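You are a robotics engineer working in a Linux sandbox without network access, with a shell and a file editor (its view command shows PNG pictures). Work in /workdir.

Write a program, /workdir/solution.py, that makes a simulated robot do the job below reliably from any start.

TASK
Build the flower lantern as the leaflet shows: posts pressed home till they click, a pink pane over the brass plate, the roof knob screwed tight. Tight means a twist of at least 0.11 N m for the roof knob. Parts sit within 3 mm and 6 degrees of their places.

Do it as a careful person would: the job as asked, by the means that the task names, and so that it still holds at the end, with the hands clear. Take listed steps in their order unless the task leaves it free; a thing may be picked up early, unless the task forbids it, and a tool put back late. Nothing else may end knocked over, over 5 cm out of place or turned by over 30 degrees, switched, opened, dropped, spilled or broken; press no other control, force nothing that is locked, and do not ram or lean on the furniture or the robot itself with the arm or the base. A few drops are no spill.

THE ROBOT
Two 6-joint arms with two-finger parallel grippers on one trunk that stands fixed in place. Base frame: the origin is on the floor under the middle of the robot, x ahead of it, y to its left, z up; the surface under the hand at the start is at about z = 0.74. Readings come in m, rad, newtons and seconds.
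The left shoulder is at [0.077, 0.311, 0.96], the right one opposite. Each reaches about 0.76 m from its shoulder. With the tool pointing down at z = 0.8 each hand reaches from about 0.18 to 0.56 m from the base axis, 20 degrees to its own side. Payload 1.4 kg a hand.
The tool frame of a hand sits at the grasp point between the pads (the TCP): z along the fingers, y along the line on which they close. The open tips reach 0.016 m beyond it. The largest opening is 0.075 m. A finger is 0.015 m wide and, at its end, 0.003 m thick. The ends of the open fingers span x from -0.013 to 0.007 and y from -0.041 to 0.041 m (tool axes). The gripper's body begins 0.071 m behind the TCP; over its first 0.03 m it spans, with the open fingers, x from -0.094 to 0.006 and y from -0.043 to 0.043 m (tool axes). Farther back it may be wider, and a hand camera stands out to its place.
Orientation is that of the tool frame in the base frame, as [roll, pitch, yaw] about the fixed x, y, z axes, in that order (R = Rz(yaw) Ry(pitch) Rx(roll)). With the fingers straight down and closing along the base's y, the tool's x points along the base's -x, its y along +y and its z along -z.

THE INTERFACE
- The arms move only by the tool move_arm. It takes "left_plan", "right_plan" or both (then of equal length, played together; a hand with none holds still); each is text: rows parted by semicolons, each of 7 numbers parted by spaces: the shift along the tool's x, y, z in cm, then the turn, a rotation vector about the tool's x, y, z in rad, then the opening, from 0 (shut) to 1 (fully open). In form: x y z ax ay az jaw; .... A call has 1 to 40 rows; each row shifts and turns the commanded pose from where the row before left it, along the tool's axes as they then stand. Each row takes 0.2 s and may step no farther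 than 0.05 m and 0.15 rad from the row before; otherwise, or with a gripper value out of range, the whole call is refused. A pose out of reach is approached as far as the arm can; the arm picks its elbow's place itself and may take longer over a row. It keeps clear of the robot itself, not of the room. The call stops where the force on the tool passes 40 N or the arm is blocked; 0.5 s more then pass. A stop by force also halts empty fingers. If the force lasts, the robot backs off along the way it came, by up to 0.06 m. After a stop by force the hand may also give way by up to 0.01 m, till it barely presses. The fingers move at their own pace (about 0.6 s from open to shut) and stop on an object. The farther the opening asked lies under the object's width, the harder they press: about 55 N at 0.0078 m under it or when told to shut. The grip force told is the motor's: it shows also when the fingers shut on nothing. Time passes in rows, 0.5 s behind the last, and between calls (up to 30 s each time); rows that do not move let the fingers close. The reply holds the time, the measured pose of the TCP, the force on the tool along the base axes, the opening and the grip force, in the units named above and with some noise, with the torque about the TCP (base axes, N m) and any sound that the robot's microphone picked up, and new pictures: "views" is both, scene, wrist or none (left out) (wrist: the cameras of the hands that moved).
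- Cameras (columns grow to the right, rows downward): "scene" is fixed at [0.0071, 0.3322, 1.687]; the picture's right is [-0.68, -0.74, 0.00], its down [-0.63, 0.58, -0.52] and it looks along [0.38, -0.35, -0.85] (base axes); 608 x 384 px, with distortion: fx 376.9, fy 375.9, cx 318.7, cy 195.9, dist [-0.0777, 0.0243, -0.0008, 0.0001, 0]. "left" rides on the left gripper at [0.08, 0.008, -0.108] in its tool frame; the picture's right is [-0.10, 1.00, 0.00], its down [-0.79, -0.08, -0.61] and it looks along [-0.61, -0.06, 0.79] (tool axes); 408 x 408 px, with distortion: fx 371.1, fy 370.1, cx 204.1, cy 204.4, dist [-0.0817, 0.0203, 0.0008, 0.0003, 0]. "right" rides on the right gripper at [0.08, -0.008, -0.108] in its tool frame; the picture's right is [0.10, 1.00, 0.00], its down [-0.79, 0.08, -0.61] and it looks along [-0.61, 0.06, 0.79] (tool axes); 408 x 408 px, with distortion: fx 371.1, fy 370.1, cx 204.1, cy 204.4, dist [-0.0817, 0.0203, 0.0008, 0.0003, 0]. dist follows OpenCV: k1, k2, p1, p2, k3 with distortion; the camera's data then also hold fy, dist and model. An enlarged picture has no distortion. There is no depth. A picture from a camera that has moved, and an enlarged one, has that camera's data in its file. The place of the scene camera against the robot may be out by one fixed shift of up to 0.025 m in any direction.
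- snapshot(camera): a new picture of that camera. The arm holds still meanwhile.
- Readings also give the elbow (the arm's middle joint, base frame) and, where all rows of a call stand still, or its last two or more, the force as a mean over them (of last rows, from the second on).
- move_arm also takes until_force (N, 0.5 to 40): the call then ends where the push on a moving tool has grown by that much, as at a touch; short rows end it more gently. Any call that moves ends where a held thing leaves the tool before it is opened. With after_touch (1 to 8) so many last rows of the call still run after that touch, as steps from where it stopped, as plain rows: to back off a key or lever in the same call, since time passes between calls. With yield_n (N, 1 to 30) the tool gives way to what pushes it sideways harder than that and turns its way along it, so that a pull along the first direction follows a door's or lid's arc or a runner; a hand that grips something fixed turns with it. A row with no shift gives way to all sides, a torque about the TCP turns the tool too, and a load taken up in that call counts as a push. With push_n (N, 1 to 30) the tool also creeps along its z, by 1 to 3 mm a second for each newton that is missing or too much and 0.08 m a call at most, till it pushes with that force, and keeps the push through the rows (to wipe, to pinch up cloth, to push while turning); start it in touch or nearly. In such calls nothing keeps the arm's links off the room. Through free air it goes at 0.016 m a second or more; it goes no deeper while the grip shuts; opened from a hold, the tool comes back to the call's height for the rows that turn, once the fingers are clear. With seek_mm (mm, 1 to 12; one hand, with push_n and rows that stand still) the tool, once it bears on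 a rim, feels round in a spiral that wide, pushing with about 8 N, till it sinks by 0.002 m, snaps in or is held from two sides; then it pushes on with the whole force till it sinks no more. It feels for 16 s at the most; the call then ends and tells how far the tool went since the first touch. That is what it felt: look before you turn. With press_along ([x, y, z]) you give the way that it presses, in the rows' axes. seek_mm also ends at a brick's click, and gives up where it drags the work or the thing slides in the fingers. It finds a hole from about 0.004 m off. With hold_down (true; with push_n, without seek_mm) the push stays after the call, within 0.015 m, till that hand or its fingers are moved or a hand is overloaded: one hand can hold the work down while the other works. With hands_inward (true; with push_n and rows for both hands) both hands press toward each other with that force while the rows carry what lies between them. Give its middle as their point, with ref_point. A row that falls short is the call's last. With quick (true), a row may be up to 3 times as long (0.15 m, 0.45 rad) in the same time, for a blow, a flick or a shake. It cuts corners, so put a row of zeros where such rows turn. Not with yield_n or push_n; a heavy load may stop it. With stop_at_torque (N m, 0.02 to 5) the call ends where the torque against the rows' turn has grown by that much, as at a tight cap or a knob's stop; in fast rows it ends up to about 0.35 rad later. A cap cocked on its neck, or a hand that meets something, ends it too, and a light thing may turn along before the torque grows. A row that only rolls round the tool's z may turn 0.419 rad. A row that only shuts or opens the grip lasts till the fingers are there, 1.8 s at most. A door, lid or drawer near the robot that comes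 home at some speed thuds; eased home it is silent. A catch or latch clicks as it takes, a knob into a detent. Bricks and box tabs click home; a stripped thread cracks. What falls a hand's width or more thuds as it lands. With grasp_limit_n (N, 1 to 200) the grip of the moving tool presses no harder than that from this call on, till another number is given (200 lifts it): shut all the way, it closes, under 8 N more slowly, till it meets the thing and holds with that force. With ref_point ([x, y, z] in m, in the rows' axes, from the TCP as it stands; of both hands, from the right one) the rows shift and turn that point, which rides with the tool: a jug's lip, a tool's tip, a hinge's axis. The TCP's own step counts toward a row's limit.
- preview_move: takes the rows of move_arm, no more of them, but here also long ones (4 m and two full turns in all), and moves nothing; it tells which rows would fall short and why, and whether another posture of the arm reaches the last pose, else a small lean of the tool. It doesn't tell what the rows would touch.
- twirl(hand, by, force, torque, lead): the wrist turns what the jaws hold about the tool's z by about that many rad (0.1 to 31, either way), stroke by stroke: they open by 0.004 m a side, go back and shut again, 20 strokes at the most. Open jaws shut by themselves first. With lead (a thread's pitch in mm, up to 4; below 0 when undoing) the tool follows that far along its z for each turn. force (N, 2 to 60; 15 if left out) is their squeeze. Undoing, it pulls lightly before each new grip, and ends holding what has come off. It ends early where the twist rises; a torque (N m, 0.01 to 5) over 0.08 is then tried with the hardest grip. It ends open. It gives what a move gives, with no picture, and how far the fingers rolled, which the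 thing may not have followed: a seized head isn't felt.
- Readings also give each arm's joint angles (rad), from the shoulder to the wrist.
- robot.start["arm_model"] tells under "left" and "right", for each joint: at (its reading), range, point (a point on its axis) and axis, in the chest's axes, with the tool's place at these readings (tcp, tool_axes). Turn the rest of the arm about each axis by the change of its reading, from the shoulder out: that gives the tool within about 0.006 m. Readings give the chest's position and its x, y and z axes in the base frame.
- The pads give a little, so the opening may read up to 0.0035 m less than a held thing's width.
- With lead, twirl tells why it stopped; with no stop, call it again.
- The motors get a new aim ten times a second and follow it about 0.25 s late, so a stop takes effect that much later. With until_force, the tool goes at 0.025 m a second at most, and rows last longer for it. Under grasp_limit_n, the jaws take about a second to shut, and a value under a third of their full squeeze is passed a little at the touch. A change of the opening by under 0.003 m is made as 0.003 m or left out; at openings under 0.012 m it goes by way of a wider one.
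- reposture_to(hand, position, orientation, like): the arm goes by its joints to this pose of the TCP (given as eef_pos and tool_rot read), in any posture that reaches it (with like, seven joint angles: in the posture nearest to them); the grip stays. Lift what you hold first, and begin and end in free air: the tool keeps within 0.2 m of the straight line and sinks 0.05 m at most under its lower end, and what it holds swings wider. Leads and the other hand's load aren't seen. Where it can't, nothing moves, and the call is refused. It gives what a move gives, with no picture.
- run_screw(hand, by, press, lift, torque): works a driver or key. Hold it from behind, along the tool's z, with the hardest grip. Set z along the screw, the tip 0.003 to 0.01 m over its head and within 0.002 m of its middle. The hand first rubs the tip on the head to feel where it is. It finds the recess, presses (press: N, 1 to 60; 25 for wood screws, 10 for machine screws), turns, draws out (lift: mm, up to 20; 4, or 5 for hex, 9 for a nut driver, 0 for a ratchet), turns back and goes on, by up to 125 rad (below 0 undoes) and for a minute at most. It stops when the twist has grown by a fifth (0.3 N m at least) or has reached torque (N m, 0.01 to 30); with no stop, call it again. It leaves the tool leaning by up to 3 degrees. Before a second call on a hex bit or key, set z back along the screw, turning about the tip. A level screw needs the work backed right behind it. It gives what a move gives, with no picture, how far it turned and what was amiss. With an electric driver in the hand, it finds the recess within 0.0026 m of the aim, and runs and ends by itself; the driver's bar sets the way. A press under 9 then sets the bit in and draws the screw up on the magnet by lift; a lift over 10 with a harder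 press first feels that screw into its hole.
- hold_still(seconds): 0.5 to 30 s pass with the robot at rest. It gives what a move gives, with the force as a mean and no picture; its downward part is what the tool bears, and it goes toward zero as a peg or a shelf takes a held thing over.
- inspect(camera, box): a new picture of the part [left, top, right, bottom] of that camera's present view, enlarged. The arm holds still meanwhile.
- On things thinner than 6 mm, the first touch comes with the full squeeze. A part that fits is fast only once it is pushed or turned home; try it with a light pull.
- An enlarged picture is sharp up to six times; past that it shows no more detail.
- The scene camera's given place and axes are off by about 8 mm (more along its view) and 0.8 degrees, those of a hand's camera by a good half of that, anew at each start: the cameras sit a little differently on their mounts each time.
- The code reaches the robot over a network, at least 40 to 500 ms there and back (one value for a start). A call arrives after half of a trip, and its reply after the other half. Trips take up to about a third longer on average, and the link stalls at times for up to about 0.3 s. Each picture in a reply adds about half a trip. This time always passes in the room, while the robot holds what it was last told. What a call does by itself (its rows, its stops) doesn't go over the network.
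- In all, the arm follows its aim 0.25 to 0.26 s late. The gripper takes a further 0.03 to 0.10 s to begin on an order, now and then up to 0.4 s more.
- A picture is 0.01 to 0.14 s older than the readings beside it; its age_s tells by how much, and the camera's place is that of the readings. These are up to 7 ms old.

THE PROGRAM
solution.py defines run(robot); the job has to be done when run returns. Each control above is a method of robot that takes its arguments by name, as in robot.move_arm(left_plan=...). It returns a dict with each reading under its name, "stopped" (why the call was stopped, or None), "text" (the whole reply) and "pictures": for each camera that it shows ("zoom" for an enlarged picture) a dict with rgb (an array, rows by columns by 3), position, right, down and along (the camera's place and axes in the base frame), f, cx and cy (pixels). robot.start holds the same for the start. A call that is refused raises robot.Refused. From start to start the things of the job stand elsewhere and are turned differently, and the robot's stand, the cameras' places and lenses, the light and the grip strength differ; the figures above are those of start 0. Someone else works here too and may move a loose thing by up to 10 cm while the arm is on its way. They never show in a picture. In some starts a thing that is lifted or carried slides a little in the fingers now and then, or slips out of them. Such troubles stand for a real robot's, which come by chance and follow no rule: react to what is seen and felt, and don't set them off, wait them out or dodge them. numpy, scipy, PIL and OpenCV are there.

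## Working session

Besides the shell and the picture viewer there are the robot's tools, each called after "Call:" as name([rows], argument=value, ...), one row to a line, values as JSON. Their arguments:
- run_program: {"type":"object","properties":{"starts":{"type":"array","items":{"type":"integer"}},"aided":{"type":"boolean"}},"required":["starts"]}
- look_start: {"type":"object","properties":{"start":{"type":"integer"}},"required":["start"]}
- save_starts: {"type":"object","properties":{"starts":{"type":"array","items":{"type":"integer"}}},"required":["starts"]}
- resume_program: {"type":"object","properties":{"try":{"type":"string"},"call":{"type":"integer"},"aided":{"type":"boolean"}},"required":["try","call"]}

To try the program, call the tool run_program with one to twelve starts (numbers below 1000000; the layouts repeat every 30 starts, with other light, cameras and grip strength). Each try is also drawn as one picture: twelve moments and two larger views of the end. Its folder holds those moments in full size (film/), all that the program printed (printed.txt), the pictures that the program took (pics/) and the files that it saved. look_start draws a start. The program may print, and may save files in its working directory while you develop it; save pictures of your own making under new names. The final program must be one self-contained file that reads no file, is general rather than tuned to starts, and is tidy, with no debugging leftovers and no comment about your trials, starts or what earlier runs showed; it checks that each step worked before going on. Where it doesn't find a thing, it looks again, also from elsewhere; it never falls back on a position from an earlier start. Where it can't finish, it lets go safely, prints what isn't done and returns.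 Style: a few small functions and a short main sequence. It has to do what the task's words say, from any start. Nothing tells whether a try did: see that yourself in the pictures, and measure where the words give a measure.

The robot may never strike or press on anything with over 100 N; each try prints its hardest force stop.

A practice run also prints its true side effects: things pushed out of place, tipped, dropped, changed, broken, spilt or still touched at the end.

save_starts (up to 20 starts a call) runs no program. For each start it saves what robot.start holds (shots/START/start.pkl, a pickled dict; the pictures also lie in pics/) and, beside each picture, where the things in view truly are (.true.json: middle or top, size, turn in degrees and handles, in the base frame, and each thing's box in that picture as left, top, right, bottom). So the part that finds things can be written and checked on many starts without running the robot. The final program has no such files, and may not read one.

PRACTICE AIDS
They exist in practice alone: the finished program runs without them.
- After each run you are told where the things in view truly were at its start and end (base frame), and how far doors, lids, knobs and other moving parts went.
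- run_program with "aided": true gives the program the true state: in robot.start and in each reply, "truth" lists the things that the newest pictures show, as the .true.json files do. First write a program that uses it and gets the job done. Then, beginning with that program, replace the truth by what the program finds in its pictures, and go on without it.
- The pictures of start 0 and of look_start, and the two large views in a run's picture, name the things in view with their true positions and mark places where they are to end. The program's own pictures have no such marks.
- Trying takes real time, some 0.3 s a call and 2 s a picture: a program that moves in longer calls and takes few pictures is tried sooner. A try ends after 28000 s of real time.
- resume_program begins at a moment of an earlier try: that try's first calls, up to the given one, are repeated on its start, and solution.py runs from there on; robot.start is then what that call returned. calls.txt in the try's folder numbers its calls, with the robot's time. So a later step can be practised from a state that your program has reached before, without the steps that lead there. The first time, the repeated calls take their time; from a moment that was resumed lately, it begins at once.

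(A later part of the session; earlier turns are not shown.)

Call:
run_program(starts=[76,78,84,89,92,93,94,95,97,98,99,101], aided=true)

```text
start 76: the program ran to its end; ended at 3477 s after 1757 calls; force stops 0; side effects: none; picture: runs/049_start76/film.png
truly, at the start (base frame, m): candle cup middle [0.328, -0.101, 0.758], turned -80.0 degrees; battery candle middle [0.503, 0.157, 0.778], turned -13.0 degrees; flower pane middle [0.536, -0.202, 0.797], turned 0.0 degrees; flower pane middle [0.536, -0.262, 0.797], turned 0.0 degrees; flower pane middle [0.536, -0.382, 0.797], turned 0.0 degrees; flower pane middle [0.536, -0.322, 0.797], turned 0.0 degrees; top frame middle [0.438, 0.278, 0.753], turned -166.0 degrees; lantern roof middle [0.383, -0.394, 0.783], turned -126.0 degrees; lantern post middle [0.553, 0.28, 0.807], turned -90.0 degrees; lantern post middle [0.553, 0.22, 0.807], turned -90.0 degrees; lantern post middle [0.553, 0.16, 0.807], turned -90.0 degrees; lantern post middle [0.553, 0.1, 0.807], turned -90.0 degrees; roof knob middle [0.443, -0.2, 0.762], turned 139.0 degrees; work board middle [0.448, -0.05, 0.753], turned -90.0 degrees; lantern base middle [0.493, -0.05, 0.763], turned -90.0 degrees
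truly, at the end (base frame, m): flower pane middle [0.406, -0.182, 0.821], turned 81.0 degrees; flower pane middle [0.368, -0.131, 0.821], turned -9.0 degrees; flower pane middle [0.361, -0.213, 0.821], turned 5.0 degrees; flower pane middle [0.318, -0.169, 0.821], turned 81.0 degrees; top frame middle [0.347, -0.166, 0.883], turned -175.0 degrees; lantern roof middle [0.383, -0.395, 0.783], turned -126.0 degrees; lantern post middle [0.324, -0.125, 0.821], turned 171.0 degrees; lantern post middle [0.311, -0.214, 0.821], turned 171.0 degrees; lantern post middle [0.413, -0.138, 0.821], turned 171.0 degrees; lantern post middle [0.4, -0.227, 0.821], turned 171.0 degrees; lantern base middle [0.362, -0.176, 0.763], turned -99.0 degrees
Trying again, as the pane did not go into its place.
Trying again, as the candle has come out of its place.
Trying again, as the frame did not go into its place.
Trying again, as the frame did not go into its place.
Trying again, as the left arm found no free way.
Trying again, as the frame did not go into its place.
Stopped, as the frame did not go into its place. Not done: frame and roof, knob.

start 78: the program ran to its end; ended at 1206 s after 677 calls; force stops 0; side effects: none; picture: runs/049_start78/film.png
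truly, at the start (base frame, m): candle cup middle [0.607, -0.212, 0.756], turned -153.0 degrees; battery candle middle [0.386, -0.211, 0.778], turned -77.0 degrees; flower pane middle [0.536, -0.352, 0.797], turned 0.0 degrees; flower pane middle [0.536, -0.412, 0.797], turned 0.0 degrees; flower pane middle [0.536, -0.532, 0.797], turned 0.0 degrees; flower pane middle [0.536, -0.472, 0.797], turned 0.0 degrees; top frame middle [0.381, 0.159, 0.753], turned -99.0 degrees; lantern roof middle [0.387, -0.528, 0.783], turned -91.0 degrees; lantern post middle [0.553, 0.13, 0.807], turned -90.0 degrees; lantern post middle [0.553, 0.07, 0.807], turned -90.0 degrees; lantern post middle [0.553, 0.01, 0.807], turned -90.0 degrees; lantern post middle [0.553, -0.05, 0.807], turned -90.0 degrees; roof knob middle [0.367, -0.368, 0.762], turned 61.0 degrees
truly, at the end (base frame, m): candle cup middle [0.372, -0.117, 0.782], turned -152.0 degrees; battery candle middle [0.372, -0.117, 0.806], turned -77.0 degrees; flower pane middle [0.416, -0.117, 0.821], turned 89.0 degrees; flower pane middle [0.371, -0.072, 0.821], turned 0.0 degrees; flower pane middle [0.326, -0.116, 0.821], turned 90.0 degrees; top frame middle [0.371, -0.117, 0.878], turned 89.0 degrees; lantern roof middle [0.371, -0.117, 0.911], turned -92.0 degrees; lantern post middle [0.326, -0.072, 0.821], turned 179.0 degrees; lantern post middle [0.325, -0.162, 0.821], turned 180.0 degrees; lantern post middle [0.416, -0.072, 0.821], turned 179.0 degrees; lantern post middle [0.415, -0.162, 0.821], turned -91.0 degrees; roof knob middle [0.371, -0.117, 0.952], turned -166.0 degrees; work board middle [0.448, -0.2, 0.753], turned -90.0 degrees; lantern base middle [0.371, -0.117, 0.763], turned -90.0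 degrees
Trying again, as the cup does not sit in its place.
The lantern is built.

start 84: the program ran to its end; ended at 1782 s after 901 calls; force stops 1, the hardest at 54 N; side effects: none; picture: runs/049_start84/film.png
truly, at the start (base frame, m): candle cup middle [0.317, 0.021, 0.758], turned 144.0 degrees; battery candle middle [0.347, -0.22, 0.778], turned 32.0 degrees; flower pane middle [0.536, -0.252, 0.797], turned 0.0 degrees; flower pane middle [0.536, -0.312, 0.797], turned 0.0 degrees; flower pane middle [0.536, -0.432, 0.797], turned 0.0 degrees; flower pane middle [0.536, -0.372, 0.797], turned 0.0 degrees; top frame middle [0.414, 0.214, 0.753], turned -51.0 degrees; lantern roof middle [0.349, -0.464, 0.783], turned 158.0 degrees; lantern post middle [0.553, 0.23, 0.807], turned -90.0 degrees; lantern post middle [0.553, 0.17, 0.807], turned -90.0 degrees; lantern post middle [0.553, 0.11, 0.807], turned -90.0 degrees; lantern post middle [0.553, 0.05, 0.807], turned -90.0 degrees; roof knob middle [0.349, -0.282, 0.762], turned 176.0 degrees
truly, at the end (base frame, m): candle cup middle [0.353, -0.225, 0.782], turned 131.0 degrees; battery candle middle [0.352, -0.224, 0.806], turned 48.0 degrees; flower pane middle [0.398, -0.223, 0.821], turned 92.0 degrees; flower pane middle [0.35, -0.179, 0.821], turned 2.0 degrees; flower pane middle [0.536, -0.432, 0.797], turned 0.0 degrees; flower pane middle [0.345, -0.257, 0.821], turned 0.0 degrees; top frame middle [0.414, 0.214, 0.753], turned -51.0 degrees; lantern roof middle [0.349, -0.464, 0.783], turned 158.0 degrees; lantern post middle [0.306, -0.18, 0.821], turned -178.0 degrees; lantern post middle [0.309, -0.27, 0.821], turned -178.0 degrees; lantern post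 middle [0.396, -0.177, 0.821], turned -179.0 degrees; lantern post middle [0.399, -0.267, 0.821], turned -178.0 degrees; roof knob middle [0.407, -0.35, 0.762], turned 176.0 degrees; lantern base middle [0.352, -0.224, 0.763], turned -88.0 degrees; work board middle [0.448, -0.1, 0.753], turned -90.0 degrees
Trying again, as the pane did not go into its place.
Trying again, as the pane did not go into its place.
Trying again, as the pane did not go into its place.
Stopped, as the pane did not go into its place. Not done: panes, frame and roof, knob.

start 89: the program ran to its end; ended at 1526 s after 834 calls; force stops 0; side effects: none; picture: runs/049_start89/film.png
truly, at the start (base frame, m): candle cup middle [0.44, 0.042, 0.758], turned 7.0 degrees; battery candle middle [0.312, -0.208, 0.778], turned -152.0 degrees; flower pane middle [0.536, -0.252, 0.797], turned 0.0 degrees; flower pane middle [0.536, -0.312, 0.797], turned 0.0 degrees; flower pane middle [0.536, -0.432, 0.797], turned 0.0 degrees; flower pane middle [0.536, -0.372, 0.797], turned 0.0 degrees; top frame middle [0.407, 0.247, 0.753], turned -148.0 degrees; lantern roof middle [0.353, -0.387, 0.783], turned -57.0 degrees; lantern post middle [0.553, 0.23, 0.807], turned -90.0 degrees; lantern post middle [0.553, 0.17, 0.807], turned -90.0 degrees; lantern post middle [0.553, 0.11, 0.807], turned -90.0 degrees; lantern post middle [0.553, 0.05, 0.807], turned -90.0 degrees; roof knob middle [0.382, -0.026, 0.762], turned -179.0 degrees; lantern base middle [0.493, -0.1, 0.763], turned -90.0 degrees; work board middle [0.448, -0.1, 0.753], turned -90.0 degrees; lantern leaflet middle [0.72, -0.043, 0.873], turned -91.0 degrees
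truly, at the end (base frame, m): flower pane middle [0.412, -0.13, 0.821], turned 89.0 degrees; flower pane middle [0.368, -0.084, 0.821], turned -1.0 degrees; flower pane middle [0.367, -0.174, 0.821], turned -1.0 degrees; flower pane middle [0.322, -0.129, 0.821], turned 89.0 degrees; top frame middle [0.367, -0.13, 0.878], turned 179.0 degrees; lantern roof middle [0.367, -0.13, 0.911], turned -3.0 degrees; lantern post middle [0.323, -0.084, 0.821], turned 180.0 degrees; lantern post middle [0.322, -0.174, 0.821], turned -90.0 degrees; lantern post middle [0.413, -0.085, 0.821], turned 178.0 degrees; lantern post middle [0.412, -0.175, 0.821], turned -91.0 degrees; roof knob middle [0.367, -0.13, 0.952], turned -152.0 degrees; lantern base middle [0.367, -0.129, 0.763], turned -91.0 degrees; work board middle [0.448, -0.1, 0.753], turned -90.0 degrees
Trying again, as the left arm found no free way.
Trying again, as the candle has come out of its place.
Trying again, as the pane did not go into its place.
The lantern is built.

start 92: the program ran to its end; ended at 1890 s after 894 calls; force stops 0; side effects: none; picture: runs/049_start92/film.png
truly, at the start (base frame, m): candle cup middle [0.462, 0.228, 0.758], turned 154.0 degrees; battery candle middle [0.316, 0.151, 0.778], turned 46.0 degrees; flower pane middle [0.536, -0.052, 0.797], turned 0.0 degrees; flower pane middle [0.536, -0.112, 0.797], turned 0.0 degrees; flower pane middle [0.536, -0.232, 0.797], turned 0.0 degrees; flower pane middle [0.536, -0.172, 0.797], turned 0.0 degrees; top frame middle [0.439, 0.407, 0.753], turned -127.0 degrees; lantern roof middle [0.359, -0.249, 0.783], turned 128.0 degrees; lantern post middle [0.553, 0.43, 0.807], turned -90.0 degrees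; lantern post middle [0.553, 0.37, 0.807], turned -90.0 degrees; lantern post middle [0.553, 0.31, 0.807], turned -90.0 degrees; lantern post middle [0.553, 0.25, 0.807], turned -90.0 degrees; roof knob middle [0.281, -0.096, 0.754], turned -101.0 degrees; lantern base middle [0.493, 0.1, 0.763], turned -90.0 degrees; work board middle [0.448, 0.1, 0.753], turned -90.0 degrees
truly, at the end (base frame, m): flower pane middle [0.371, -0.067, 0.821], turned -2.0 degrees; flower pane middle [0.368, -0.157, 0.821], turned -2.0 degrees; top frame middle [0.369, -0.112, 0.878], turned 177.0 degrees; lantern roof middle [0.369, -0.112, 0.911], turned 86.0 degrees; lantern post middle [0.326, -0.066, 0.821], turned 178.0 degrees; lantern post middle [0.415, -0.069, 0.821], turned 177.0 degrees; lantern post middle [0.412, -0.159, 0.821], turned 179.0 degrees; roof knob middle [0.369, -0.112, 0.952], turned -54.0 degrees; lantern base middle [0.369, -0.112, 0.763], turned -92.0 degrees
Trying again, as the knob or the roof has come out of its place.
Trying again, as no arm can bring the knob to its place.
The lantern is built.

start 93: the program ran to its end; ended at 1003 s after 617 calls; force stops 0; side effects: none; picture: runs/049_start93/film.png
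truly, at the start (base frame, m): candle cup middle [0.306, 0.11, 0.758], turned 66.0 degrees; battery candle middle [0.279, 0.191, 0.774], turned 122.0 degrees; flower pane middle [0.536, -0.202, 0.797], turned 0.0 degrees; flower pane middle [0.536, -0.262, 0.797], turned 0.0 degrees; flower pane middle [0.536, -0.382, 0.797], turned 0.0 degrees; flower pane middle [0.536, -0.322, 0.797], turned 0.0 degrees; top frame middle [0.441, 0.197, 0.753], turned -8.0 degrees; lantern roof middle [0.34, -0.39, 0.783], turned 116.0 degrees; lantern post middle [0.553, 0.28, 0.807], turned -90.0 degrees; lantern post middle [0.553, 0.22, 0.807], turned -90.0 degrees; lantern post middle [0.553, 0.16, 0.807], turned -90.0 degrees; lantern post middle [0.553, 0.1, 0.807], turned -90.0 degrees; roof knob middle [0.353, -0.245, 0.762], turned 142.0 degrees; lantern base middle [0.493, -0.05, 0.763], turned -90.0 degrees; work board middle [0.448, -0.05, 0.753], turned -90.0 degrees
truly, at the end (base frame, m): flower pane middle [0.413, -0.135, 0.821], turned 89.0 degrees; flower pane middle [0.368, -0.179, 0.821], turned -2.0 degrees; flower pane middle [0.324, -0.132, 0.821], turned 89.0 degrees; top frame middle [0.369, -0.134, 0.878], turned -2.0 degrees; lantern roof middle [0.369, -0.134, 0.911], turned 86.0 degrees; lantern post middle [0.325, -0.088, 0.821], turned 179.0 degrees; lantern post middle [0.322, -0.178, 0.821], turned 179.0 degrees; lantern post middle [0.412, -0.18, 0.821], turned 179.0 degrees; roof knob middle [0.369, -0.134, 0.952], turned -177.0 degrees; lantern base middle [0.368, -0.134, 0.763], turned -91.0 degrees
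Trying again, as the base slipped out of the fingers.
The lantern is built.

start 94: the program ran to its end; ended at 1438 s after 829 calls; force stops 0; side effects: none; picture: runs/049_start94/film.png
truly, at the start (base frame, m): candle cup middle [0.357, 0.071, 0.758], turned 157.0 degrees; battery candle middle [0.503, 0.356, 0.778], turned -146.0 degrees; flower pane middle [0.536, -0.152, 0.797], turned 0.0 degrees; flower pane middle [0.536, -0.212, 0.797], turned 0.0 degrees; flower pane middle [0.536, -0.332, 0.797], turned 0.0 degrees; flower pane middle [0.536, -0.272, 0.797], turned 0.0 degrees; top frame middle [0.35, 0.334, 0.753], turned 138.0 degrees; lantern roof middle [0.33, -0.275, 0.783], turned 171.0 degrees; lantern post middle [0.553, 0.33, 0.807], turned -90.0 degrees; lantern post middle [0.553, 0.27, 0.807], turned -90.0 degrees; lantern post middle [0.553, 0.21, 0.807], turned -90.0 degrees; lantern post middle [0.553, 0.15, 0.807], turned -90.0 degrees; roof knob middle [0.282, -0.126, 0.754], turned -133.0 degrees; lantern base middle [0.493, 0.0, 0.763], turned -90.0 degrees; work board middle [0.448, 0.0, 0.753], turned -90.0 degrees
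truly, at the end (base frame, m): flower pane middle [0.41, -0.136, 0.821], turned 86.0 degrees; flower pane middle [0.369, -0.089, 0.821], turned -4.0 degrees; flower pane middle [0.362, -0.178, 0.821], turned -4.0 degrees; flower pane middle [0.32, -0.13, 0.821], turned 86.0 degrees; top frame middle [0.366, -0.133, 0.878], turned 86.0 degrees; lantern roof middle [0.366, -0.133, 0.911], turned 174.0 degrees; lantern post middle [0.323, -0.085, 0.821], turned 175.0 degrees; lantern post middle [0.317, -0.175, 0.821], turned 176.0 degrees; lantern post middle [0.413, -0.091, 0.821], turned 176.0 degrees; lantern post middle [0.407, -0.181, 0.821], turned 176.0 degrees; roof knob middle [0.366, -0.133, 0.952], turned -19.0 degrees; lantern base middle [0.365, -0.133, 0.763], turned -94.0 degrees
The lantern is built.

start 95: the program ran to its end; ended at 2358 s after 789 calls; force stops 1, the hardest at 46 N; side effects: none; picture: runs/049_start95/film.png
truly, at the start (base frame, m): candle cup middle [0.398, 0.126, 0.758], turned -94.0 degrees; battery candle middle [0.34, -0.217, 0.778], turned -84.0 degrees; flower pane middle [0.536, -0.202, 0.797], turned 0.0 degrees; flower pane middle [0.536, -0.262, 0.797], turned 0.0 degrees; flower pane middle [0.536, -0.382, 0.797], turned 0.0 degrees; flower pane middle [0.536, -0.322, 0.797], turned 0.0 degrees; top frame middle [0.378, 0.281, 0.753], turned -37.0 degrees; lantern roof middle [0.363, -0.362, 0.783], turned 100.0 degrees; lantern post middle [0.553, 0.28, 0.807], turned -90.0 degrees; lantern post middle [0.553, 0.22, 0.807], turned -90.0 degrees; lantern post middle [0.553, 0.16, 0.807], turned -90.0 degrees; lantern post middle [0.553, 0.1, 0.807], turned -90.0 degrees; roof knob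 middle [0.613, -0.191, 0.754], turned 24.0 degrees; lantern base middle [0.493, -0.05, 0.763], turned -90.0 degrees; work board middle [0.448, -0.05, 0.753], turned -90.0 degrees
truly, at the end (base frame, m): candle cup middle [0.272, -0.284, 0.776], turned -109.0 degrees; battery candle middle [0.267, -0.284, 0.8], turned -75.0 degrees; flower pane middle [0.536, -0.202, 0.797], turned 0.0 degrees; flower pane middle [0.536, -0.262, 0.797], turned 0.0 degrees; flower pane middle [0.536, -0.382, 0.797], turned 0.0 degrees; flower pane middle [0.536, -0.322, 0.797], turned 0.0 degrees; top frame middle [0.378, 0.281, 0.753], turned -37.0 degrees; lantern roof middle [0.377, -0.413, 0.783], turned 106.0 degrees; lantern post middle [0.217, -0.237, 0.809], turned -180.0 degrees; lantern post middle [0.222, -0.329, 0.808], turned -180.0 degrees; lantern post middle [0.311, -0.239, 0.822], turned -180.0 degrees; lantern post middle [0.311, -0.329, 0.822], turned -178.0 degrees; roof knob middle [0.613, -0.191, 0.754], turned 24.0 degrees; lantern base middle [0.276, -0.284, 0.758], turned -90.0 degrees
Trying again, as the post has come out of its place.
Trying again, as the post has come out of its place.
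Trying again, as the base is not where it was.
Trying again, as the post jammed on its way down.
Trying again, as the post jammed on its way down.
Trying again, as no arm can bring the post to its place.
Trying again, as no arm can bring the post to its place.
Trying again, as no arm can bring the post to its place.
Stopped, as no arm can bring the post to its place. Not done: posts, panes, frame and roof, knob.

start 97: the program ran to its end; ended at 1277 s after 723 calls; force stops 0; side effects: none; picture: runs/049_start97/film.png
truly, at the start (base frame, m): candle cup middle [0.287, -0.165, 0.758], turned -165.0 degrees; battery candle middle [0.409, -0.193, 0.778], turned -116.0 degrees; flower pane middle [0.486, -0.202, 0.797], turned 0.0 degrees; flower pane middle [0.486, -0.262, 0.797], turned 0.0 degrees; flower pane middle [0.486, -0.382, 0.797], turned 0.0 degrees; flower pane middle [0.486, -0.322, 0.797], turned 0.0 degrees; top frame middle [0.395, 0.207, 0.753], turned -1.0 degrees; lantern roof middle [0.302, -0.409, 0.783], turned 128.0 degrees; lantern post middle [0.503, 0.28, 0.807], turned -90.0 degrees; lantern post middle [0.503, 0.22, 0.807], turned -90.0 degrees; lantern post middle [0.503, 0.16, 0.807], turned -90.0 degrees; lantern post middle [0.503, 0.1, 0.807], turned -90.0 degrees; roof knob middle [0.281, 0.105, 0.762], turned -96.0 degrees; lantern base middle [0.443, -0.05, 0.763], turned -90.0 degrees; work board middle [0.398, -0.05, 0.753], turned -90.0 degrees; lantern leaflet middle [0.72, 0.041, 0.873], turned -106.0 degrees
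truly, at the end (base frame, m): battery candle middle [0.319, -0.043, 0.806], turned -87.0 degrees; flower pane middle [0.321, 0.002, 0.821], turned -1.0 degrees; flower pane middle [0.319, -0.087, 0.821], turned -1.0 degrees; flower pane middle [0.275, -0.041, 0.821], turned 89.0 degrees; top frame middle [0.32, -0.043, 0.878], turned -92.0 degrees; lantern roof middle [0.32, -0.043, 0.911], turned -93.0 degrees; lantern post middle [0.276, 0.003, 0.821], turned 178.0 degrees; lantern post middle [0.274, -0.087, 0.821], turned 178.0 degrees; lantern post middle [0.366, 0.001, 0.821], turned -92.0 degrees; lantern post middle [0.364, -0.089, 0.821], turned 179.0 degrees; roof knob middle [0.32, -0.043, 0.952], turned -23.0 degrees; lantern base middle [0.32, -0.043, 0.763], turned -91.0 degrees; work board middle [0.398, -0.05, 0.753], turned -90.0 degrees
The lantern is built.

start 98: the program ran to its end; ended at 1808 s after 930 calls; force stops 0; side effects: none; picture: runs/049_start98/film.png
truly, at the start (base frame, m): candle cup middle [0.377, -0.038, 0.758], turned 8.0 degrees; battery candle middle [0.51, 0.174, 0.778], turned 6.0 degrees; flower pane middle [0.536, -0.202, 0.797], turned 0.0 degrees; flower pane middle [0.536, -0.382, 0.797], turned 0.0 degrees; flower pane middle [0.536, -0.322, 0.797], turned 0.0 degrees; top frame middle [0.341, 0.229, 0.753], turned 44.0 degrees; lantern roof middle [0.354, -0.347, 0.783], turned 147.0 degrees; lantern post middle [0.553, 0.28, 0.807], turned -90.0 degrees; lantern post middle [0.553, 0.22, 0.807], turned -90.0 degrees; lantern post middle [0.553, 0.16, 0.807], turned -90.0 degrees; lantern post middle [0.553, 0.1, 0.807], turned -90.0 degrees; roof knob middle [0.328, 0.03,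 0.762], turned 11.0 degrees; lantern base middle [0.493, -0.05, 0.763], turned -90.0 degrees; work board middle [0.448, -0.05, 0.753], turned -90.0 degrees
truly, at the end (base frame, m): candle cup middle [0.323, -0.214, 0.781], turned -13.0 degrees; battery candle middle [0.323, -0.214, 0.805], turned -44.0 degrees; flower pane middle [0.366, -0.217, 0.821], turned 85.0 degrees; flower pane middle [0.325, -0.169, 0.82], turned -4.0 degrees; flower pane middle [0.536, -0.382, 0.797], turned 0.0 degrees; flower pane middle [0.39, -0.074, 0.75], turned 0.0 degrees; top frame middle [0.341, 0.229, 0.753], turned 44.0 degrees; lantern roof middle [0.356, -0.362, 0.783], turned 163.0 degrees; lantern post middle [0.281, -0.165, 0.819], turned 176.0 degrees; lantern post middle [0.274, -0.255, 0.818], turned 176.0 degrees; lantern post middle [0.371, -0.173, 0.821], turned 175.0 degrees; lantern post middle [0.364, -0.262, 0.821], turned 176.0 degrees; roof knob middle [0.328, 0.03, 0.762], turned 11.0 degrees; lantern base middle [0.324, -0.214, 0.762], turned -95.0 degrees
Trying again, as the pane did not go into its place.
Trying again, as the pane did not go into its place.
Trying again, as the pane did not go into its place.
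Stopped, as the pane did not go into its place. Not done: panes, frame and roof, knob.

start 99: the program ran to its end; ended at 1193 s after 686 calls; force stops 0; side effects: none; picture: runs/049_start99/film.png
truly, at the start (base frame, m): candle cup middle [0.302, -0.145, 0.758], turned -21.0 degrees; battery candle middle [0.266, 0.23, 0.778], turned -97.0 degrees; flower pane middle [0.486, -0.202, 0.797], turned 0.0 degrees; flower pane middle [0.486, -0.262, 0.797], turned 0.0 degrees; flower pane middle [0.486, -0.382, 0.797], turned 0.0 degrees; flower pane middle [0.486, -0.322, 0.797], turned 0.0 degrees; top frame middle [0.383, 0.316, 0.753], turned 3.0 degrees; lantern roof middle [0.325, -0.372, 0.783], turned -104.0 degrees; lantern post middle [0.503, 0.28, 0.807], turned -90.0 degrees; lantern post middle [0.503, 0.22, 0.807], turned -90.0 degrees; lantern post middle [0.503, 0.16, 0.807], turned -90.0 degrees; lantern post middle [0.503, 0.1, 0.807], turned -90.0 degrees; roof knob middle [0.45, -0.16, 0.762], turned -60.0 degrees; work board middle [0.398, -0.05, 0.753], turned -90.0 degrees; lantern base middle [0.443, -0.05, 0.763], turned -90.0 degrees; lantern leaflet middle [0.728, -0.126, 0.873], turned -92.0 degrees
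truly, at the end (base frame, m): battery candle middle [0.321, -0.051, 0.806], turned -83.0 degrees; flower pane middle [0.32, -0.005, 0.821], turned -1.0 degrees; flower pane middle [0.32, -0.095, 0.821], turned -1.0 degrees; flower pane middle [0.275, -0.05, 0.821], turned 90.0 degrees; top frame middle [0.32, -0.05, 0.878], turned -91.0 degrees; lantern roof middle [0.32, -0.05, 0.911], turned -93.0 degrees; lantern post middle [0.276, -0.004, 0.821], turned 180.0 degrees; lantern post middle [0.275, -0.094, 0.821], turned 179.0 degrees; lantern post middle [0.366, -0.005, 0.821], turned -91.0 degrees; lantern post middle [0.365, -0.095, 0.821], turned -180.0 degrees; roof knob middle [0.32, -0.05, 0.952], turned -33.0 degrees; lantern base middle [0.32, -0.05, 0.763], turned -90.0 degrees; work board middle [0.398, -0.05, 0.753], turned -90.0 degrees
The lantern is built.

start 101: the program ran to its end; ended at 1195 s after 683 calls; force stops 0; side effects: none; picture: runs/049_start101/film.png
truly, at the start (base frame, m): candle cup middle [0.308, 0.058, 0.758], turned 14.0 degrees; battery candle middle [0.265, 0.152, 0.778], turned 46.0 degrees; flower pane middle [0.486, -0.102, 0.797], turned 0.0 degrees; flower pane middle [0.486, -0.162, 0.797], turned 0.0 degrees; flower pane middle [0.486, -0.282, 0.797], turned 0.0 degrees; flower pane middle [0.486, -0.222, 0.797], turned 0.0 degrees; top frame middle [0.3, 0.293, 0.753], turned -158.0 degrees; lantern roof middle [0.299, -0.27, 0.783], turned 66.0 degrees; lantern post middle [0.503, 0.38, 0.807], turned -90.0 degrees; lantern post middle [0.503, 0.32, 0.807], turned -90.0 degrees; lantern post middle [0.503, 0.26, 0.807], turned -90.0 degrees; lantern post middle [0.503, 0.2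, 0.807], turned -90.0 degrees; roof knob middle [0.327, -0.004, 0.762], turned -118.0 degrees; lantern base middle [0.443, 0.05, 0.763], turned -90.0 degrees; work board middle [0.398, 0.05, 0.753], turned -90.0 degrees
truly, at the end (base frame, m): flower pane middle [0.319, -0.003, 0.821], turned -1.0 degrees; lantern roof middle [0.318, -0.048, 0.911], turned 180.0 degrees; roof knob middle [0.468, 0.192, 0.762], turned 134.0 degrees; lantern base middle [0.318, -0.048, 0.763], turned -91.0 degrees
Trying again, as the knob or the roof has come out of its place.
Trying again, as no arm can bring the knob to its place.
Trying again, as no arm can bring the knob to its place.
Trying again, as no arm can bring the knob to its place.
Stopped, as no arm can bring the knob to its place. Not done: knob.
```

```bash
cd /workdir/dev && cat sm lg around t57.py && for s in 76 84 98; do echo "=== $s"; grep -n "SAID\|^== pane\|#####" ../runs/049_start$s/log.txt | cut -c1-150; done
```

```text
#!/bin/bash
# sm RUN: short story of a run
/workdir/dev/lg $1 . 5000 220 | grep '####\|located\|FIND\|SAID\|END\|FINAL\|  c[0-9]\|chose\|Trouble\|NoWay\|Error' | sed 's/; the commanded pose.*//; s/ move_arm//; s/ on None//; s/approached as far as the arm can//' | awk '/chose/{printf "[%s%s%s]",substr($2,1,1),$3=="REST"?"*":"",$3=="REST"?$5:$4; next} /FINAL/{printf " %s;",substr($2,1,4); next} /heard: snap/{printf "(snap)"; next} /####/{printf "\n#%s c%s ",$2,$(NF-4); next} {printf "\n%s",substr($0,1,150)}'; echo
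#!/bin/bash
# lg RUN [from-pattern] [n lines]
f=$(ls -d /workdir/runs/$1*)/log.txt
sed -n "/${2:-.}/,\$p" $f | grep -v '^ *[~^]\|^  File\|^    [a-z][a-z_]*[( ]' | sed 's/-0\.0\b/0/g; s/\b0\.0\b/0/g; s/\b0\./\./g' | cut -c1-${4:-170} | head -${3:-80}
#!/bin/bash
# around RUN PATTERN before after
f=$(ls -d /workdir/runs/$1*)/log.txt
grep -v "look_from" $f | grep -m${5:-1} -B${3:-10} -A${4:-4} "$2" | sed 's/-0\.0\b/0/g; s/\b0\.0\b/0/g; s/\b0\./\./g' | cut -c1-150
"""t57.py RUN a b: held pane against the base, estimate and truth"""
from common import *
def tr(r):
    c=r.get('truth'); return [] if not c else c['things'] if isinstance(c,dict) else c
run=os.path.basename(glob.glob(f'/workdir/runs/{sys.argv[1]}*')[0]); rec=records(run); R=Replay(run); W=World(R)
a0,b0=int(sys.argv[2]),int(sys.argv[3])
print([t for t in tr(rec[a0][2]) if 'pane' in t['name']][:1])
for n,tag,st in read_states(run):
    if tag!='look' or not a0<=n<=b0: continue
    load_state(W,st)
    for a in W.arms:
        p=a.held
        if p is None or p.holder is not a: continue
        a.read([r[2] for r in rec[:n+1] if 'left_opening' in r[2]][-1])
        ts=tr(rec[n][2]); base=[t for t in ts if t['name']=='lantern base']
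        if not base: continue
        c=apply(p.T,49*MM*EZ)-W.base.T[:3,3]; o=np.array(base[0]['centre'])-15*MM*EZ
        t=min([t for t in ts if 'pane' in t['name']],key=lambda t:np.linalg.norm(np.array(t['centre'])-o-c))
        print(n,'est',c/MM,'true',(np.array(t['centre'])-o)/MM,'up est',p.T[:2,2]/DEG,'tilt',t['tilt'],'hold',inv(p.local)[:3,3]/MM,round(tilt_of(inv(p.local)),1))
=== 76
1:##### finding the parts c 0 cpu 1 real 0
65:##### cup and candle c 37 cpu 138 real 827
105:##### setting the base near c 103 cpu 147 real 976
129:##### posts c 141 cpu 154 real 1056
276:##### panes c 422 cpu 192 real 1645
277:== pane c 422 t 611.6
300:== pane c 463 t 669.3
325:== pane c 509 t 729.8
373:== pane c 584 t 830.5
411:  SAID Trying again, as the pane did not go into its place. c 663
486:##### panes c 714 cpu 1140 real 4669
487:== pane c 714 t 1156.1
489:== pane c 714 t 1156.1
491:== pane c 714 t 1156.1
493:== pane c 714 t 1156.1
528:  SAID Trying again, as the candle has come out of its place. c 796
639:##### panes c 870 cpu 2282 real 6951
640:== pane c 870 t 1576.9
642:== pane c 870 t 1576.9
644:== pane c 870 t 1576.9
646:== pane c 870 t 1576.9
648:##### frame and roof c 870 cpu 2282 real 6951
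714:  SAID Trying again, as the frame did not go into its place. c 1054
812:##### frame and roof c 1132 cpu 3333 real 9121
884:  SAID Trying again, as the frame did not go into its place. c 1313
977:##### frame and roof c 1386 cpu 4203 real 10872
984:  SAID Trying again, as the left arm found no free way. c 1395
985:##### frame and roof c 1395 cpu 4209 real 10893
1057:  SAID Trying again, as the frame did not go into its place. c 1554
1130:##### frame and roof c 1599 cpu 4813 real 12143
1192:  SAID Stopped, as the frame did not go into its place. Not done: frame and roof, knob. c 1752
=== 84
1:##### finding the parts c 0 cpu 1 real 0
66:##### cup and candle c 40 cpu 130 real 810
103:##### setting the base near c 90 cpu 137 real 930
127:##### posts c 127 cpu 143 real 997
257:##### panes c 325 cpu 172 real 1375
258:== pane c 325 t 483.5
282:== pane c 362 t 531.7
303:== pane c 395 t 573.9
346:  SAID Trying again, as the pane did not go into its place. c 492
419:##### panes c 539 cpu 1131 real 4370
420:== pane c 539 t 922.2
422:== pane c 539 t 922.2
424:== pane c 539 t 922.2
466:  SAID Trying again, as the pane did not go into its place. c 638
539:##### panes c 685 cpu 2105 real 6495
540:== pane c 685 t 1305.1
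542:== pane c 685 t 1305.1
544:== pane c 685 t 1305.1
588:  SAID Trying again, as the pane did not go into its place. c 788
658:##### panes c 829 cpu 2799 real 8119
659:== pane c 829 t 1650.4
661:== pane c 829 t 1650.4
663:== pane c 829 t 1650.4
700:  SAID Stopped, as the pane did not go into its place. Not done: panes, frame and roof, knob. c 895
=== 98
1:##### finding the parts c 0 cpu 1 real 0
65:##### cup and candle c 37 cpu 136 real 784
106:##### setting the base near c 103 cpu 145 real 943
121:##### posts c 127 cpu 149 real 997
263:##### panes c 354 cpu 183 real 1488
264:== pane c 354 t 511.1
287:== pane c 393 t 556.0
314:== pane c 438 t 611.7
356:  SAID Trying again, as the pane did not go into its place. c 524
430:##### panes c 573 cpu 1063 real 4348
431:== pane c 573 t 943.0
433:== pane c 573 t 943.0
435:== pane c 573 t 943.0
477:  SAID Trying again, as the pane did not go into its place. c 671
551:##### panes c 720 cpu 1960 real 6354
552:== pane c 720 t 1319.4
554:== pane c 720 t 1319.4
556:== pane c 720 t 1319.4
597:  SAID Trying again, as the pane did not go into its place. c 816
671:##### panes c 865 cpu 2785 real 8202
672:== pane c 865 t 1688.6
674:== pane c 865 t 1688.6
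676:== pane c 865 t 1688.6
706:  SAID Stopped, as the pane did not go into its place. Not done: panes, frame and roof, knob. c 919
```

```bash
cd /workdir/dev && sed -n 303,346p ../runs/049_start84/log.txt | sed 's/-0\.0\b/0/g; s/\b0\.0\b/0/g; s/\b0\./\./g' | cut -c1-190; python3 t57.py 049_start84 395 492
```

```text
== pane c 395 t 573.9
  chose right  tilt 10.0 -9.6,0,87.0 headings 0,89.9
  n0396 pick r board 61/62  0,-.3,-.3,0,0,.1
  settled pane .82 0,-.5,0,1.5,-.1,0
  n0401 pick r board 55/55  -.2,.9,-.1,-.1,0,-.1
  picked True .0024 -1.5,-.1,.1,-.2,-.2,-.2
  SHIFTED .4,.1,-1.2,0,-.1,0
  n0406 watch r board 297/307  .2,-.1,-.6,.1,0,-.1 | base 18/35 .1,0,0,0,0,0 | pane 49/66 0,0,0,0,0,0
  n0411 watch r board 314/323  .7,-.5,-.4,.1,.1,.1 | base 50/79 .1,.1,0,0,0,.1 | pane 114/138 .1,0,.2,.1,-.1,.1
  settled base .78 0,0,0,0,0,0
  n0418 watch r board 310/322  .1,-.1,.2,-.1,0,-.1 | base 48/79 -.1,-.1,0,0,0,0 | pane 114/138 -.1,0,.1,0,0,0
  settled base .76 0,0,0,0,0,0
  aligned -.3,-.2,100.1,0,.2,-.3 -.5,-.1,-1.3
  pushed 5 .3,.5,89.1,.1,.2,.1 2.1,-.4,.7
  n0422 watch r board 251/257  .4,-.3,-.6,.1,0,.2 | base 29/45 0,.3,0,0,0,0 | pane 44/57 0,0,0,0,0,0
  n0428 watch r board 309/320  -.4,.1,.2,0,.1,-.3 | base 48/76 .1,-.6,0,0,0,.1 | pane 113/138 0,0,.1,0,0,.1
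  settled base .74 0,0,0,0,0,0
  n0438 watch r board 313/321  -.2,-.1,-.3,.1,0,-.1 | base 50/79 .1,.2,0,0,0,0 | pane 116/138 0,0,.2,0,0,0
  settled base .75 0,0,0,0,0,0
  n0447 watch r board 314/323  .9,-.5,-.1,.1,.1,.2 | base 52/81 -.1,.2,0,0,0,0 | pane 111/136 -.1,0,.1,0,.1,0
  settled base .77 0,0,0,0,0,0
  n0452 watch r board 316/324  -.1,-.3,0,.1,0,-.1 | base 49/77 .1,-.1,0,0,0,0 | pane 109/138 .1,-.1,.2,0,0,0
  settled base .77 0,0,0,0,0,0
  aligned .2,-.5,100.9,0,0,-.2 -1.9,-.5,0
  pushed 5 -.2,.1,89.6,-.1,0,-.1 -.3,.5,1.4
  n0456 watch r board 254/261  -.1,-.1,-.6,0,-.1,.1 | base 28/43 0,.2,0,0,0,0 | pane 45/58 0,0,0,0,0,0
  n0465 watch r board 307/318  .2,-.3,0,0,0,0 | base 48/77 -.1,-.2,0,0,0,0 | pane 109/138 .1,0,.2,0,0,.1
  settled base .79 0,0,0,0,0,0
  n0469 watch r board 311/321  .1,-.1,0,0,0,0 | base 48/77 0,-.1,0,0,0,0 | pane 118/138 0,0,.1,0,0,0
  settled base .78 0,0,0,0,0,0
  aligned .2,-.5,100.7,0,-.1,.1 2.8,1.3,-.3
  pushed 5 -.2,.2,90.0,0,-.1,-.1 1.1,.9,1.0
  n0473 watch r board 251/257  -.1,0,-.3,0,0,-.1 | base 27/43 0,.1,0,0,0,0 | pane 45/58 0,0,0,0,0,0
  n0477 watch r board 313/319  .1,-.3,.2,.1,0,.1 | base 48/77 .1,0,0,0,0,.1 | pane 113/138 0,0,.2,0,0,0
  settled base .76 0,0,0,0,0,0
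  aligned .3,-.2,99.7,0,-.1,0 .4,-.3,-3.7
  pushed 5 .2,.2,89.6,0,-.2,0 1.7,.5,2.1
  n0481 watch r board 253/259  0,-.1,-.6,0,0,0 | base 27/43 0,.1,0,0,0,0 | pane 46/58 0,0,0,0,0,0
  n0487 watch r board 283/317  .1,-.1,.2,0,.1,-.1 | base 48/78 .1,-.2,0,0,0,.1 | pane 110/138 0,0,.1,0,0,0
  settled base .74 0,0,0,0,0,0
  aligned -.1,.3,100.3,.1,.1,-.1 1.0,.2,-3.0
  pushed 5 .1,.3,89.6,-.2,0,-.1 1.5,.4,2.2
  n0491 watch r board 254/259  0,-.2,-.5,0,-.1,.1 | base 25/44 0,.2,0,0,0,-.1 | pane 47/58 0,0,0,0,0,0
  SAID Trying again, as the pane did not go into its place. c 492
[{'name': 'flower pane', 'centre': [0.415, -0.155, 0.821], 'size': [0.076, 0.003, 0.098], 'yaw': 90.0, 'tilt': 0, 'foot_top_z': [0.772, 0.87]}]
406 est [-46.06   0.51 189.92] true [-46.  -1. 191.] up est [-0.58 -0.21] tilt 1 hold [-8.42 -0.19 88.37] 10.1
411 est [-45.26   0.15 173.31] true [-44.  -1. 174.] up est [-0.   -0.03] tilt 0 hold [-8.45 -0.2  88.28] 10.1
418 est [-45.1    0.12 173.17] true [-45.  -1. 174.] up est [-0.09  0.16] tilt 0 hold [-8.43 -0.16 88.12] 10.0
422 est [-45.56   0.66 161.96] true [-45.  -1. 163.] up est [0.05 0.29] tilt 0 hold [-8.38 -0.14 88.07] 10.0
428 est [-45.19   0.19 173.34] true [-45.   1. 174.] up est [ 0.04 -0.17] tilt 0 hold [-8.33 -0.16 88.12] 10.0
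438 est [-45.36  -0.54 173.56] true [-45.  -1. 174.] up est [-0.05  0.15] tilt 0 hold [-8.31 -0.13 87.98] 9.9
447 est [-45.73   0.49 172.79] true [-45.  -1. 173.] up est [-0.1  0.2] tilt 1 hold [-8.26 -0.14 87.87] 10.0
452 est [-44.98   0.16 173.72] true [-44.   0. 174.] up est [0.01 0.05] tilt 0 hold [-8.21 -0.15 87.82] 10.0
456 est [-45.4   -0.02 162.43] true [-45.   0. 163.] up est [-0.19  0.03] tilt 0 hold [-8.14 -0.12 87.76] 10.0
465 est [-44.92   0.51 173.11] true [-44.   0. 173.] up est [-0.1   0.04] tilt 0 hold [-8.11 -0.16 87.81] 9.9
469 est [-44.81   0.38 173.53] true [-44.   0. 174.] up est [-0.1  -0.03] tilt 0 hold [-8.07 -0.12 87.67] 9.9
473 est [-45.4   -0.15 162.95] true [-45.   0. 163.] up est [-0.07 -0.08] tilt 0 hold [-8.02 -0.1  87.59] 9.9
477 est [-45.31   0.48 172.76] true [-45.   0. 173.] up est [ 0.01 -0.01] tilt 0 hold [-8.01 -0.08 87.61] 9.9
481 est [-45.4    0.16 162.52] true [-45.   0. 163.] up est [-0.06 -0.12] tilt 0 hold [-7.97 -0.09 87.49] 9.9
487 est [-45.49   0.02 173.33] true [-45.   0. 173.] up est [0.07 0.08] tilt 1 hold [-7.95 -0.11 87.51] 9.8
491 est [-45.65   0.15 162.49] true [-45.   0. 163.] up est [-0.25  0.05] tilt 0 hold [-7.9  -0.08 87.44] 9.8
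```

```bash
cd /workdir/dev && sed -n 314,356p ../runs/049_start98/log.txt | sed 's/-0\.0\b/0/g; s/\b0\.0\b/0/g; s/\b0\./\./g' | cut -c1-190; python3 t57.py 049_start98 438 524
```

```text
== pane c 438 t 611.7
  chose right  tilt 10.0 -9.6,0,87.0 headings 0,90.2
  n0439 pick r board 69/75  .3,.3,-.1,-.1,.1,.1
  settled pane .93 0,-.8,0,1.5,-.1,0
  n0443 pick r board 55/56  0,1.0,.2,-.1,0,-.1
  picked True .0024 -.5,-.1,-.2,-.2,.1,-.1
  n0448 watch r board 340/361  .6,-.2,-.3,0,0,.1 | base 24/35 .1,.3,0,0,0,0 | pane 59/72 0,0,0,0,0,0
  n0451 watch r board 381/394  -.3,-.2,0,.1,0,-.1 | base 51/76 .2,-.1,0,0,0,.1 | pane 123/145 .2,0,0,0,-.1,0
  settled base .78 0,0,0,0,0,0
  n0458 watch r board 347/354  .1,-.5,.2,.1,0,.1 | base 50/87 -.1,.1,0,0,0,0 | pane 122/144 -.2,0,-.1,0,.1,-.1
  settled base .76 0,0,0,0,0,0
  n0464 watch r board 344/353  -.3,.2,.3,0,.1,-.2 | base 49/86 0,-.3,0,0,0,0 | pane 119/140 0,0,0,0,0,0
  settled base .73 0,0,0,0,0,0
  aligned .4,-.3,99.8,0,0,.1 -.4,0,-1.1
  pushed 5 0,.8,88.7,.1,.1,.2 .6,1.0,1.2
  n0468 watch r board 285/291  0,-.3,-.3,.1,0,0 | base 25/46 0,.3,0,0,0,0 | pane 50/63 0,0,0,0,0,0
  n0474 watch r board 347/354  -.3,-.1,.4,.1,0,-.1 | base 52/86 .1,-.1,0,0,0,.1 | pane 124/145 0,0,.1,0,0,-.1
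  settled base .77 0,0,0,0,0,0
  aligned .2,.2,100.4,0,.1,0 -2.7,-1.4,-1.9
  pushed 5 -.7,.7,90.1,-.1,.1,.1 -.8,-.2,1.9
  n0478 watch r board 290/296  -.4,-.2,-.5,.1,-.1,0 | base 27/46 .1,0,0,0,0,0 | pane 52/63 0,0,0,0,0,0
  n0482 watch r board 345/352  -.2,-.3,.2,.1,0,-.1 | base 49/84 -.1,-.1,0,0,0,0 | pane 119/138 .1,0,-.1,0,0,-.1
  settled base .76 0,0,0,0,0,0
  aligned .4,-.5,99.3,0,.1,0 -2.7,-1.1,-2.7
  pushed 5 .1,.9,88.7,.2,.1,.2 -.3,-.1,1.4
  n0486 watch r board 283/289  .2,-.3,-.4,.1,0,.1 | base 24/47 0,.2,0,0,0,0 | pane 55/63 -.1,0,0,0,0,0
  n0491 watch r board 346/354  -.6,0,.8,0,0,-.2 | base 46/82 .1,-.3,0,0,0,0 | pane 118/138 .1,0,-.1,0,0,0
  settled base .75 0,0,0,0,0,0
  n0496 watch r board 343/359  .1,.5,-.5,0,0,.1 | base 49/82 -.1,.2,0,0,0,-.1 | pane 124/144 -.1,0,-.1,0,0,0
  settled base .68 0,0,0,0,0,0
  n0501 watch r board 347/354  .5,-.6,.3,.1,.1,.1 | base 53/85 -.1,.1,0,0,0,0 | pane 114/138 .1,0,0,0,0,-.1
  settled base .76 0,0,0,0,0,0
  n0508 watch r board 351/357  -.3,0,0,.1,0,-.2 | base 44/80 0,-.2,0,0,0,.1 | pane 124/144 .1,-.1,0,0,-.1,0
  settled base .76 0,0,0,0,0,0
  aligned .9,-.4,100.7,0,-.2,.2 -.5,.6,-.4
  pushed 5 .4,.7,89.6,.1,-.2,.3 2.2,.2,1.7
  n0512 watch r board 290/295  .2,-.1,-.3,0,0,.1 | base 22/46 0,0,0,0,0,0 | pane 56/63 -.1,0,0,0,0,0
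  n0519 watch r board 347/354  -.2,.1,.5,0,.1,-.1 | base 50/84 .1,-.1,0,0,0,0 | pane 125/141 .1,0,-.1,0,0,0
  settled base .73 0,0,0,0,0,0
  aligned .4,.4,99.9,.1,-.1,.2 2.1,1.4,.7
  pushed 5 .5,1.0,88.7,.1,-.1,.3 1.8,1.5,1.0
  n0523 watch r board 287/294  .1,-.4,-.4,.1,-.1,.1 | base 24/46 0,.3,0,0,0,.1 | pane 50/63 0,0,0,0,0,0
  SAID Trying again, as the pane did not go into its place. c 524
[{'name': 'flower pane', 'centre': [0.413, -0.152, 0.821], 'size': [0.076, 0.003, 0.098], 'yaw': 90.0, 'tilt': 0, 'foot_top_z': [0.772, 0.87]}]
448 est [-47.33  -1.24 192.62] true [-47.  -2. 192.] up est [-0.02 -0.25] tilt 0 hold [-9.31 -0.07 87.21] 10.1
451 est [-44.71  -0.6  184.3 ] true [-44.   0. 184.] up est [-0.03 -0.04] tilt 0 hold [-9.32 -0.02 87.2 ] 10.1
458 est [-44.6   -0.08 173.71] true [-44.   0. 173.] up est [-0.04  0.19] tilt 0 hold [-9.32  0.01 87.21] 10.0
464 est [-44.54  -0.28 173.11] true [-44.   0. 173.] up est [0.02 0.01] tilt 0 hold [-9.34 -0.04 87.28] 10.1
468 est [-45.74  -0.13 161.76] true [-45.   0. 162.] up est [0.09 0.11] tilt 0 hold [-9.34  0.04 87.27] 10.1
474 est [-45.35  -0.33 173.61] true [-45.   0. 173.] up est [0.07 0.1 ] tilt 0 hold [-9.35 -0.01 87.24] 10.1
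478 est [-45.71  -0.79 163.05] true [-45.   0. 163.] up est [-0.09  0.15] tilt 0 hold [-9.32  0.03 87.17] 10.1
482 est [-44.95  -0.04 172.55] true [-44.   0. 172.] up est [0.18 0.16] tilt 0 hold [-9.29 -0.01 87.21] 10.2
486 est [-45.7    0.03 161.76] true [-45.   0. 162.] up est [0.27 0.18] tilt 0 hold [-9.27 -0.01 87.23] 10.1
491 est [-44.9   -0.26 173.25] true [-45.   1. 173.] up est [0.27 0.02] tilt 0 hold [-9.29 -0.   87.21] 10.2
496 est [-45.33  -0.29 174.62] true [-45.   0. 174.] up est [-0.04 -0.13] tilt 0 hold [-9.3  -0.02 87.23] 10.1
501 est [-44.87  -0.05 172.94] true [-44.   0. 172.] up est [-0.08  0.14] tilt 0 hold [-9.31  0.03 87.26] 10.2
508 est [-44.67   0.02 173.6 ] true [-44.   1. 174.] up est [ 0.08 -0.09] tilt 0 hold [-9.31 -0.05 87.25] 10.1
512 est [-45.57   0.05 162.7 ] true [-45.   0. 163.] up est [ 0.08 -0.12] tilt 0 hold [-9.3  -0.01 87.21] 10.1
519 est [-45.13  -0.34 173.45] true [-45.   0. 173.] up est [ 0.11 -0.1 ] tilt 0 hold [-9.32 -0.01 87.2 ] 10.1
523 est [-45.92   0.24 161.73] true [-45.   0. 162.] up est [ 0.06 -0.07] tilt 0 hold [-9.32  0.02 87.23] 10.1
```

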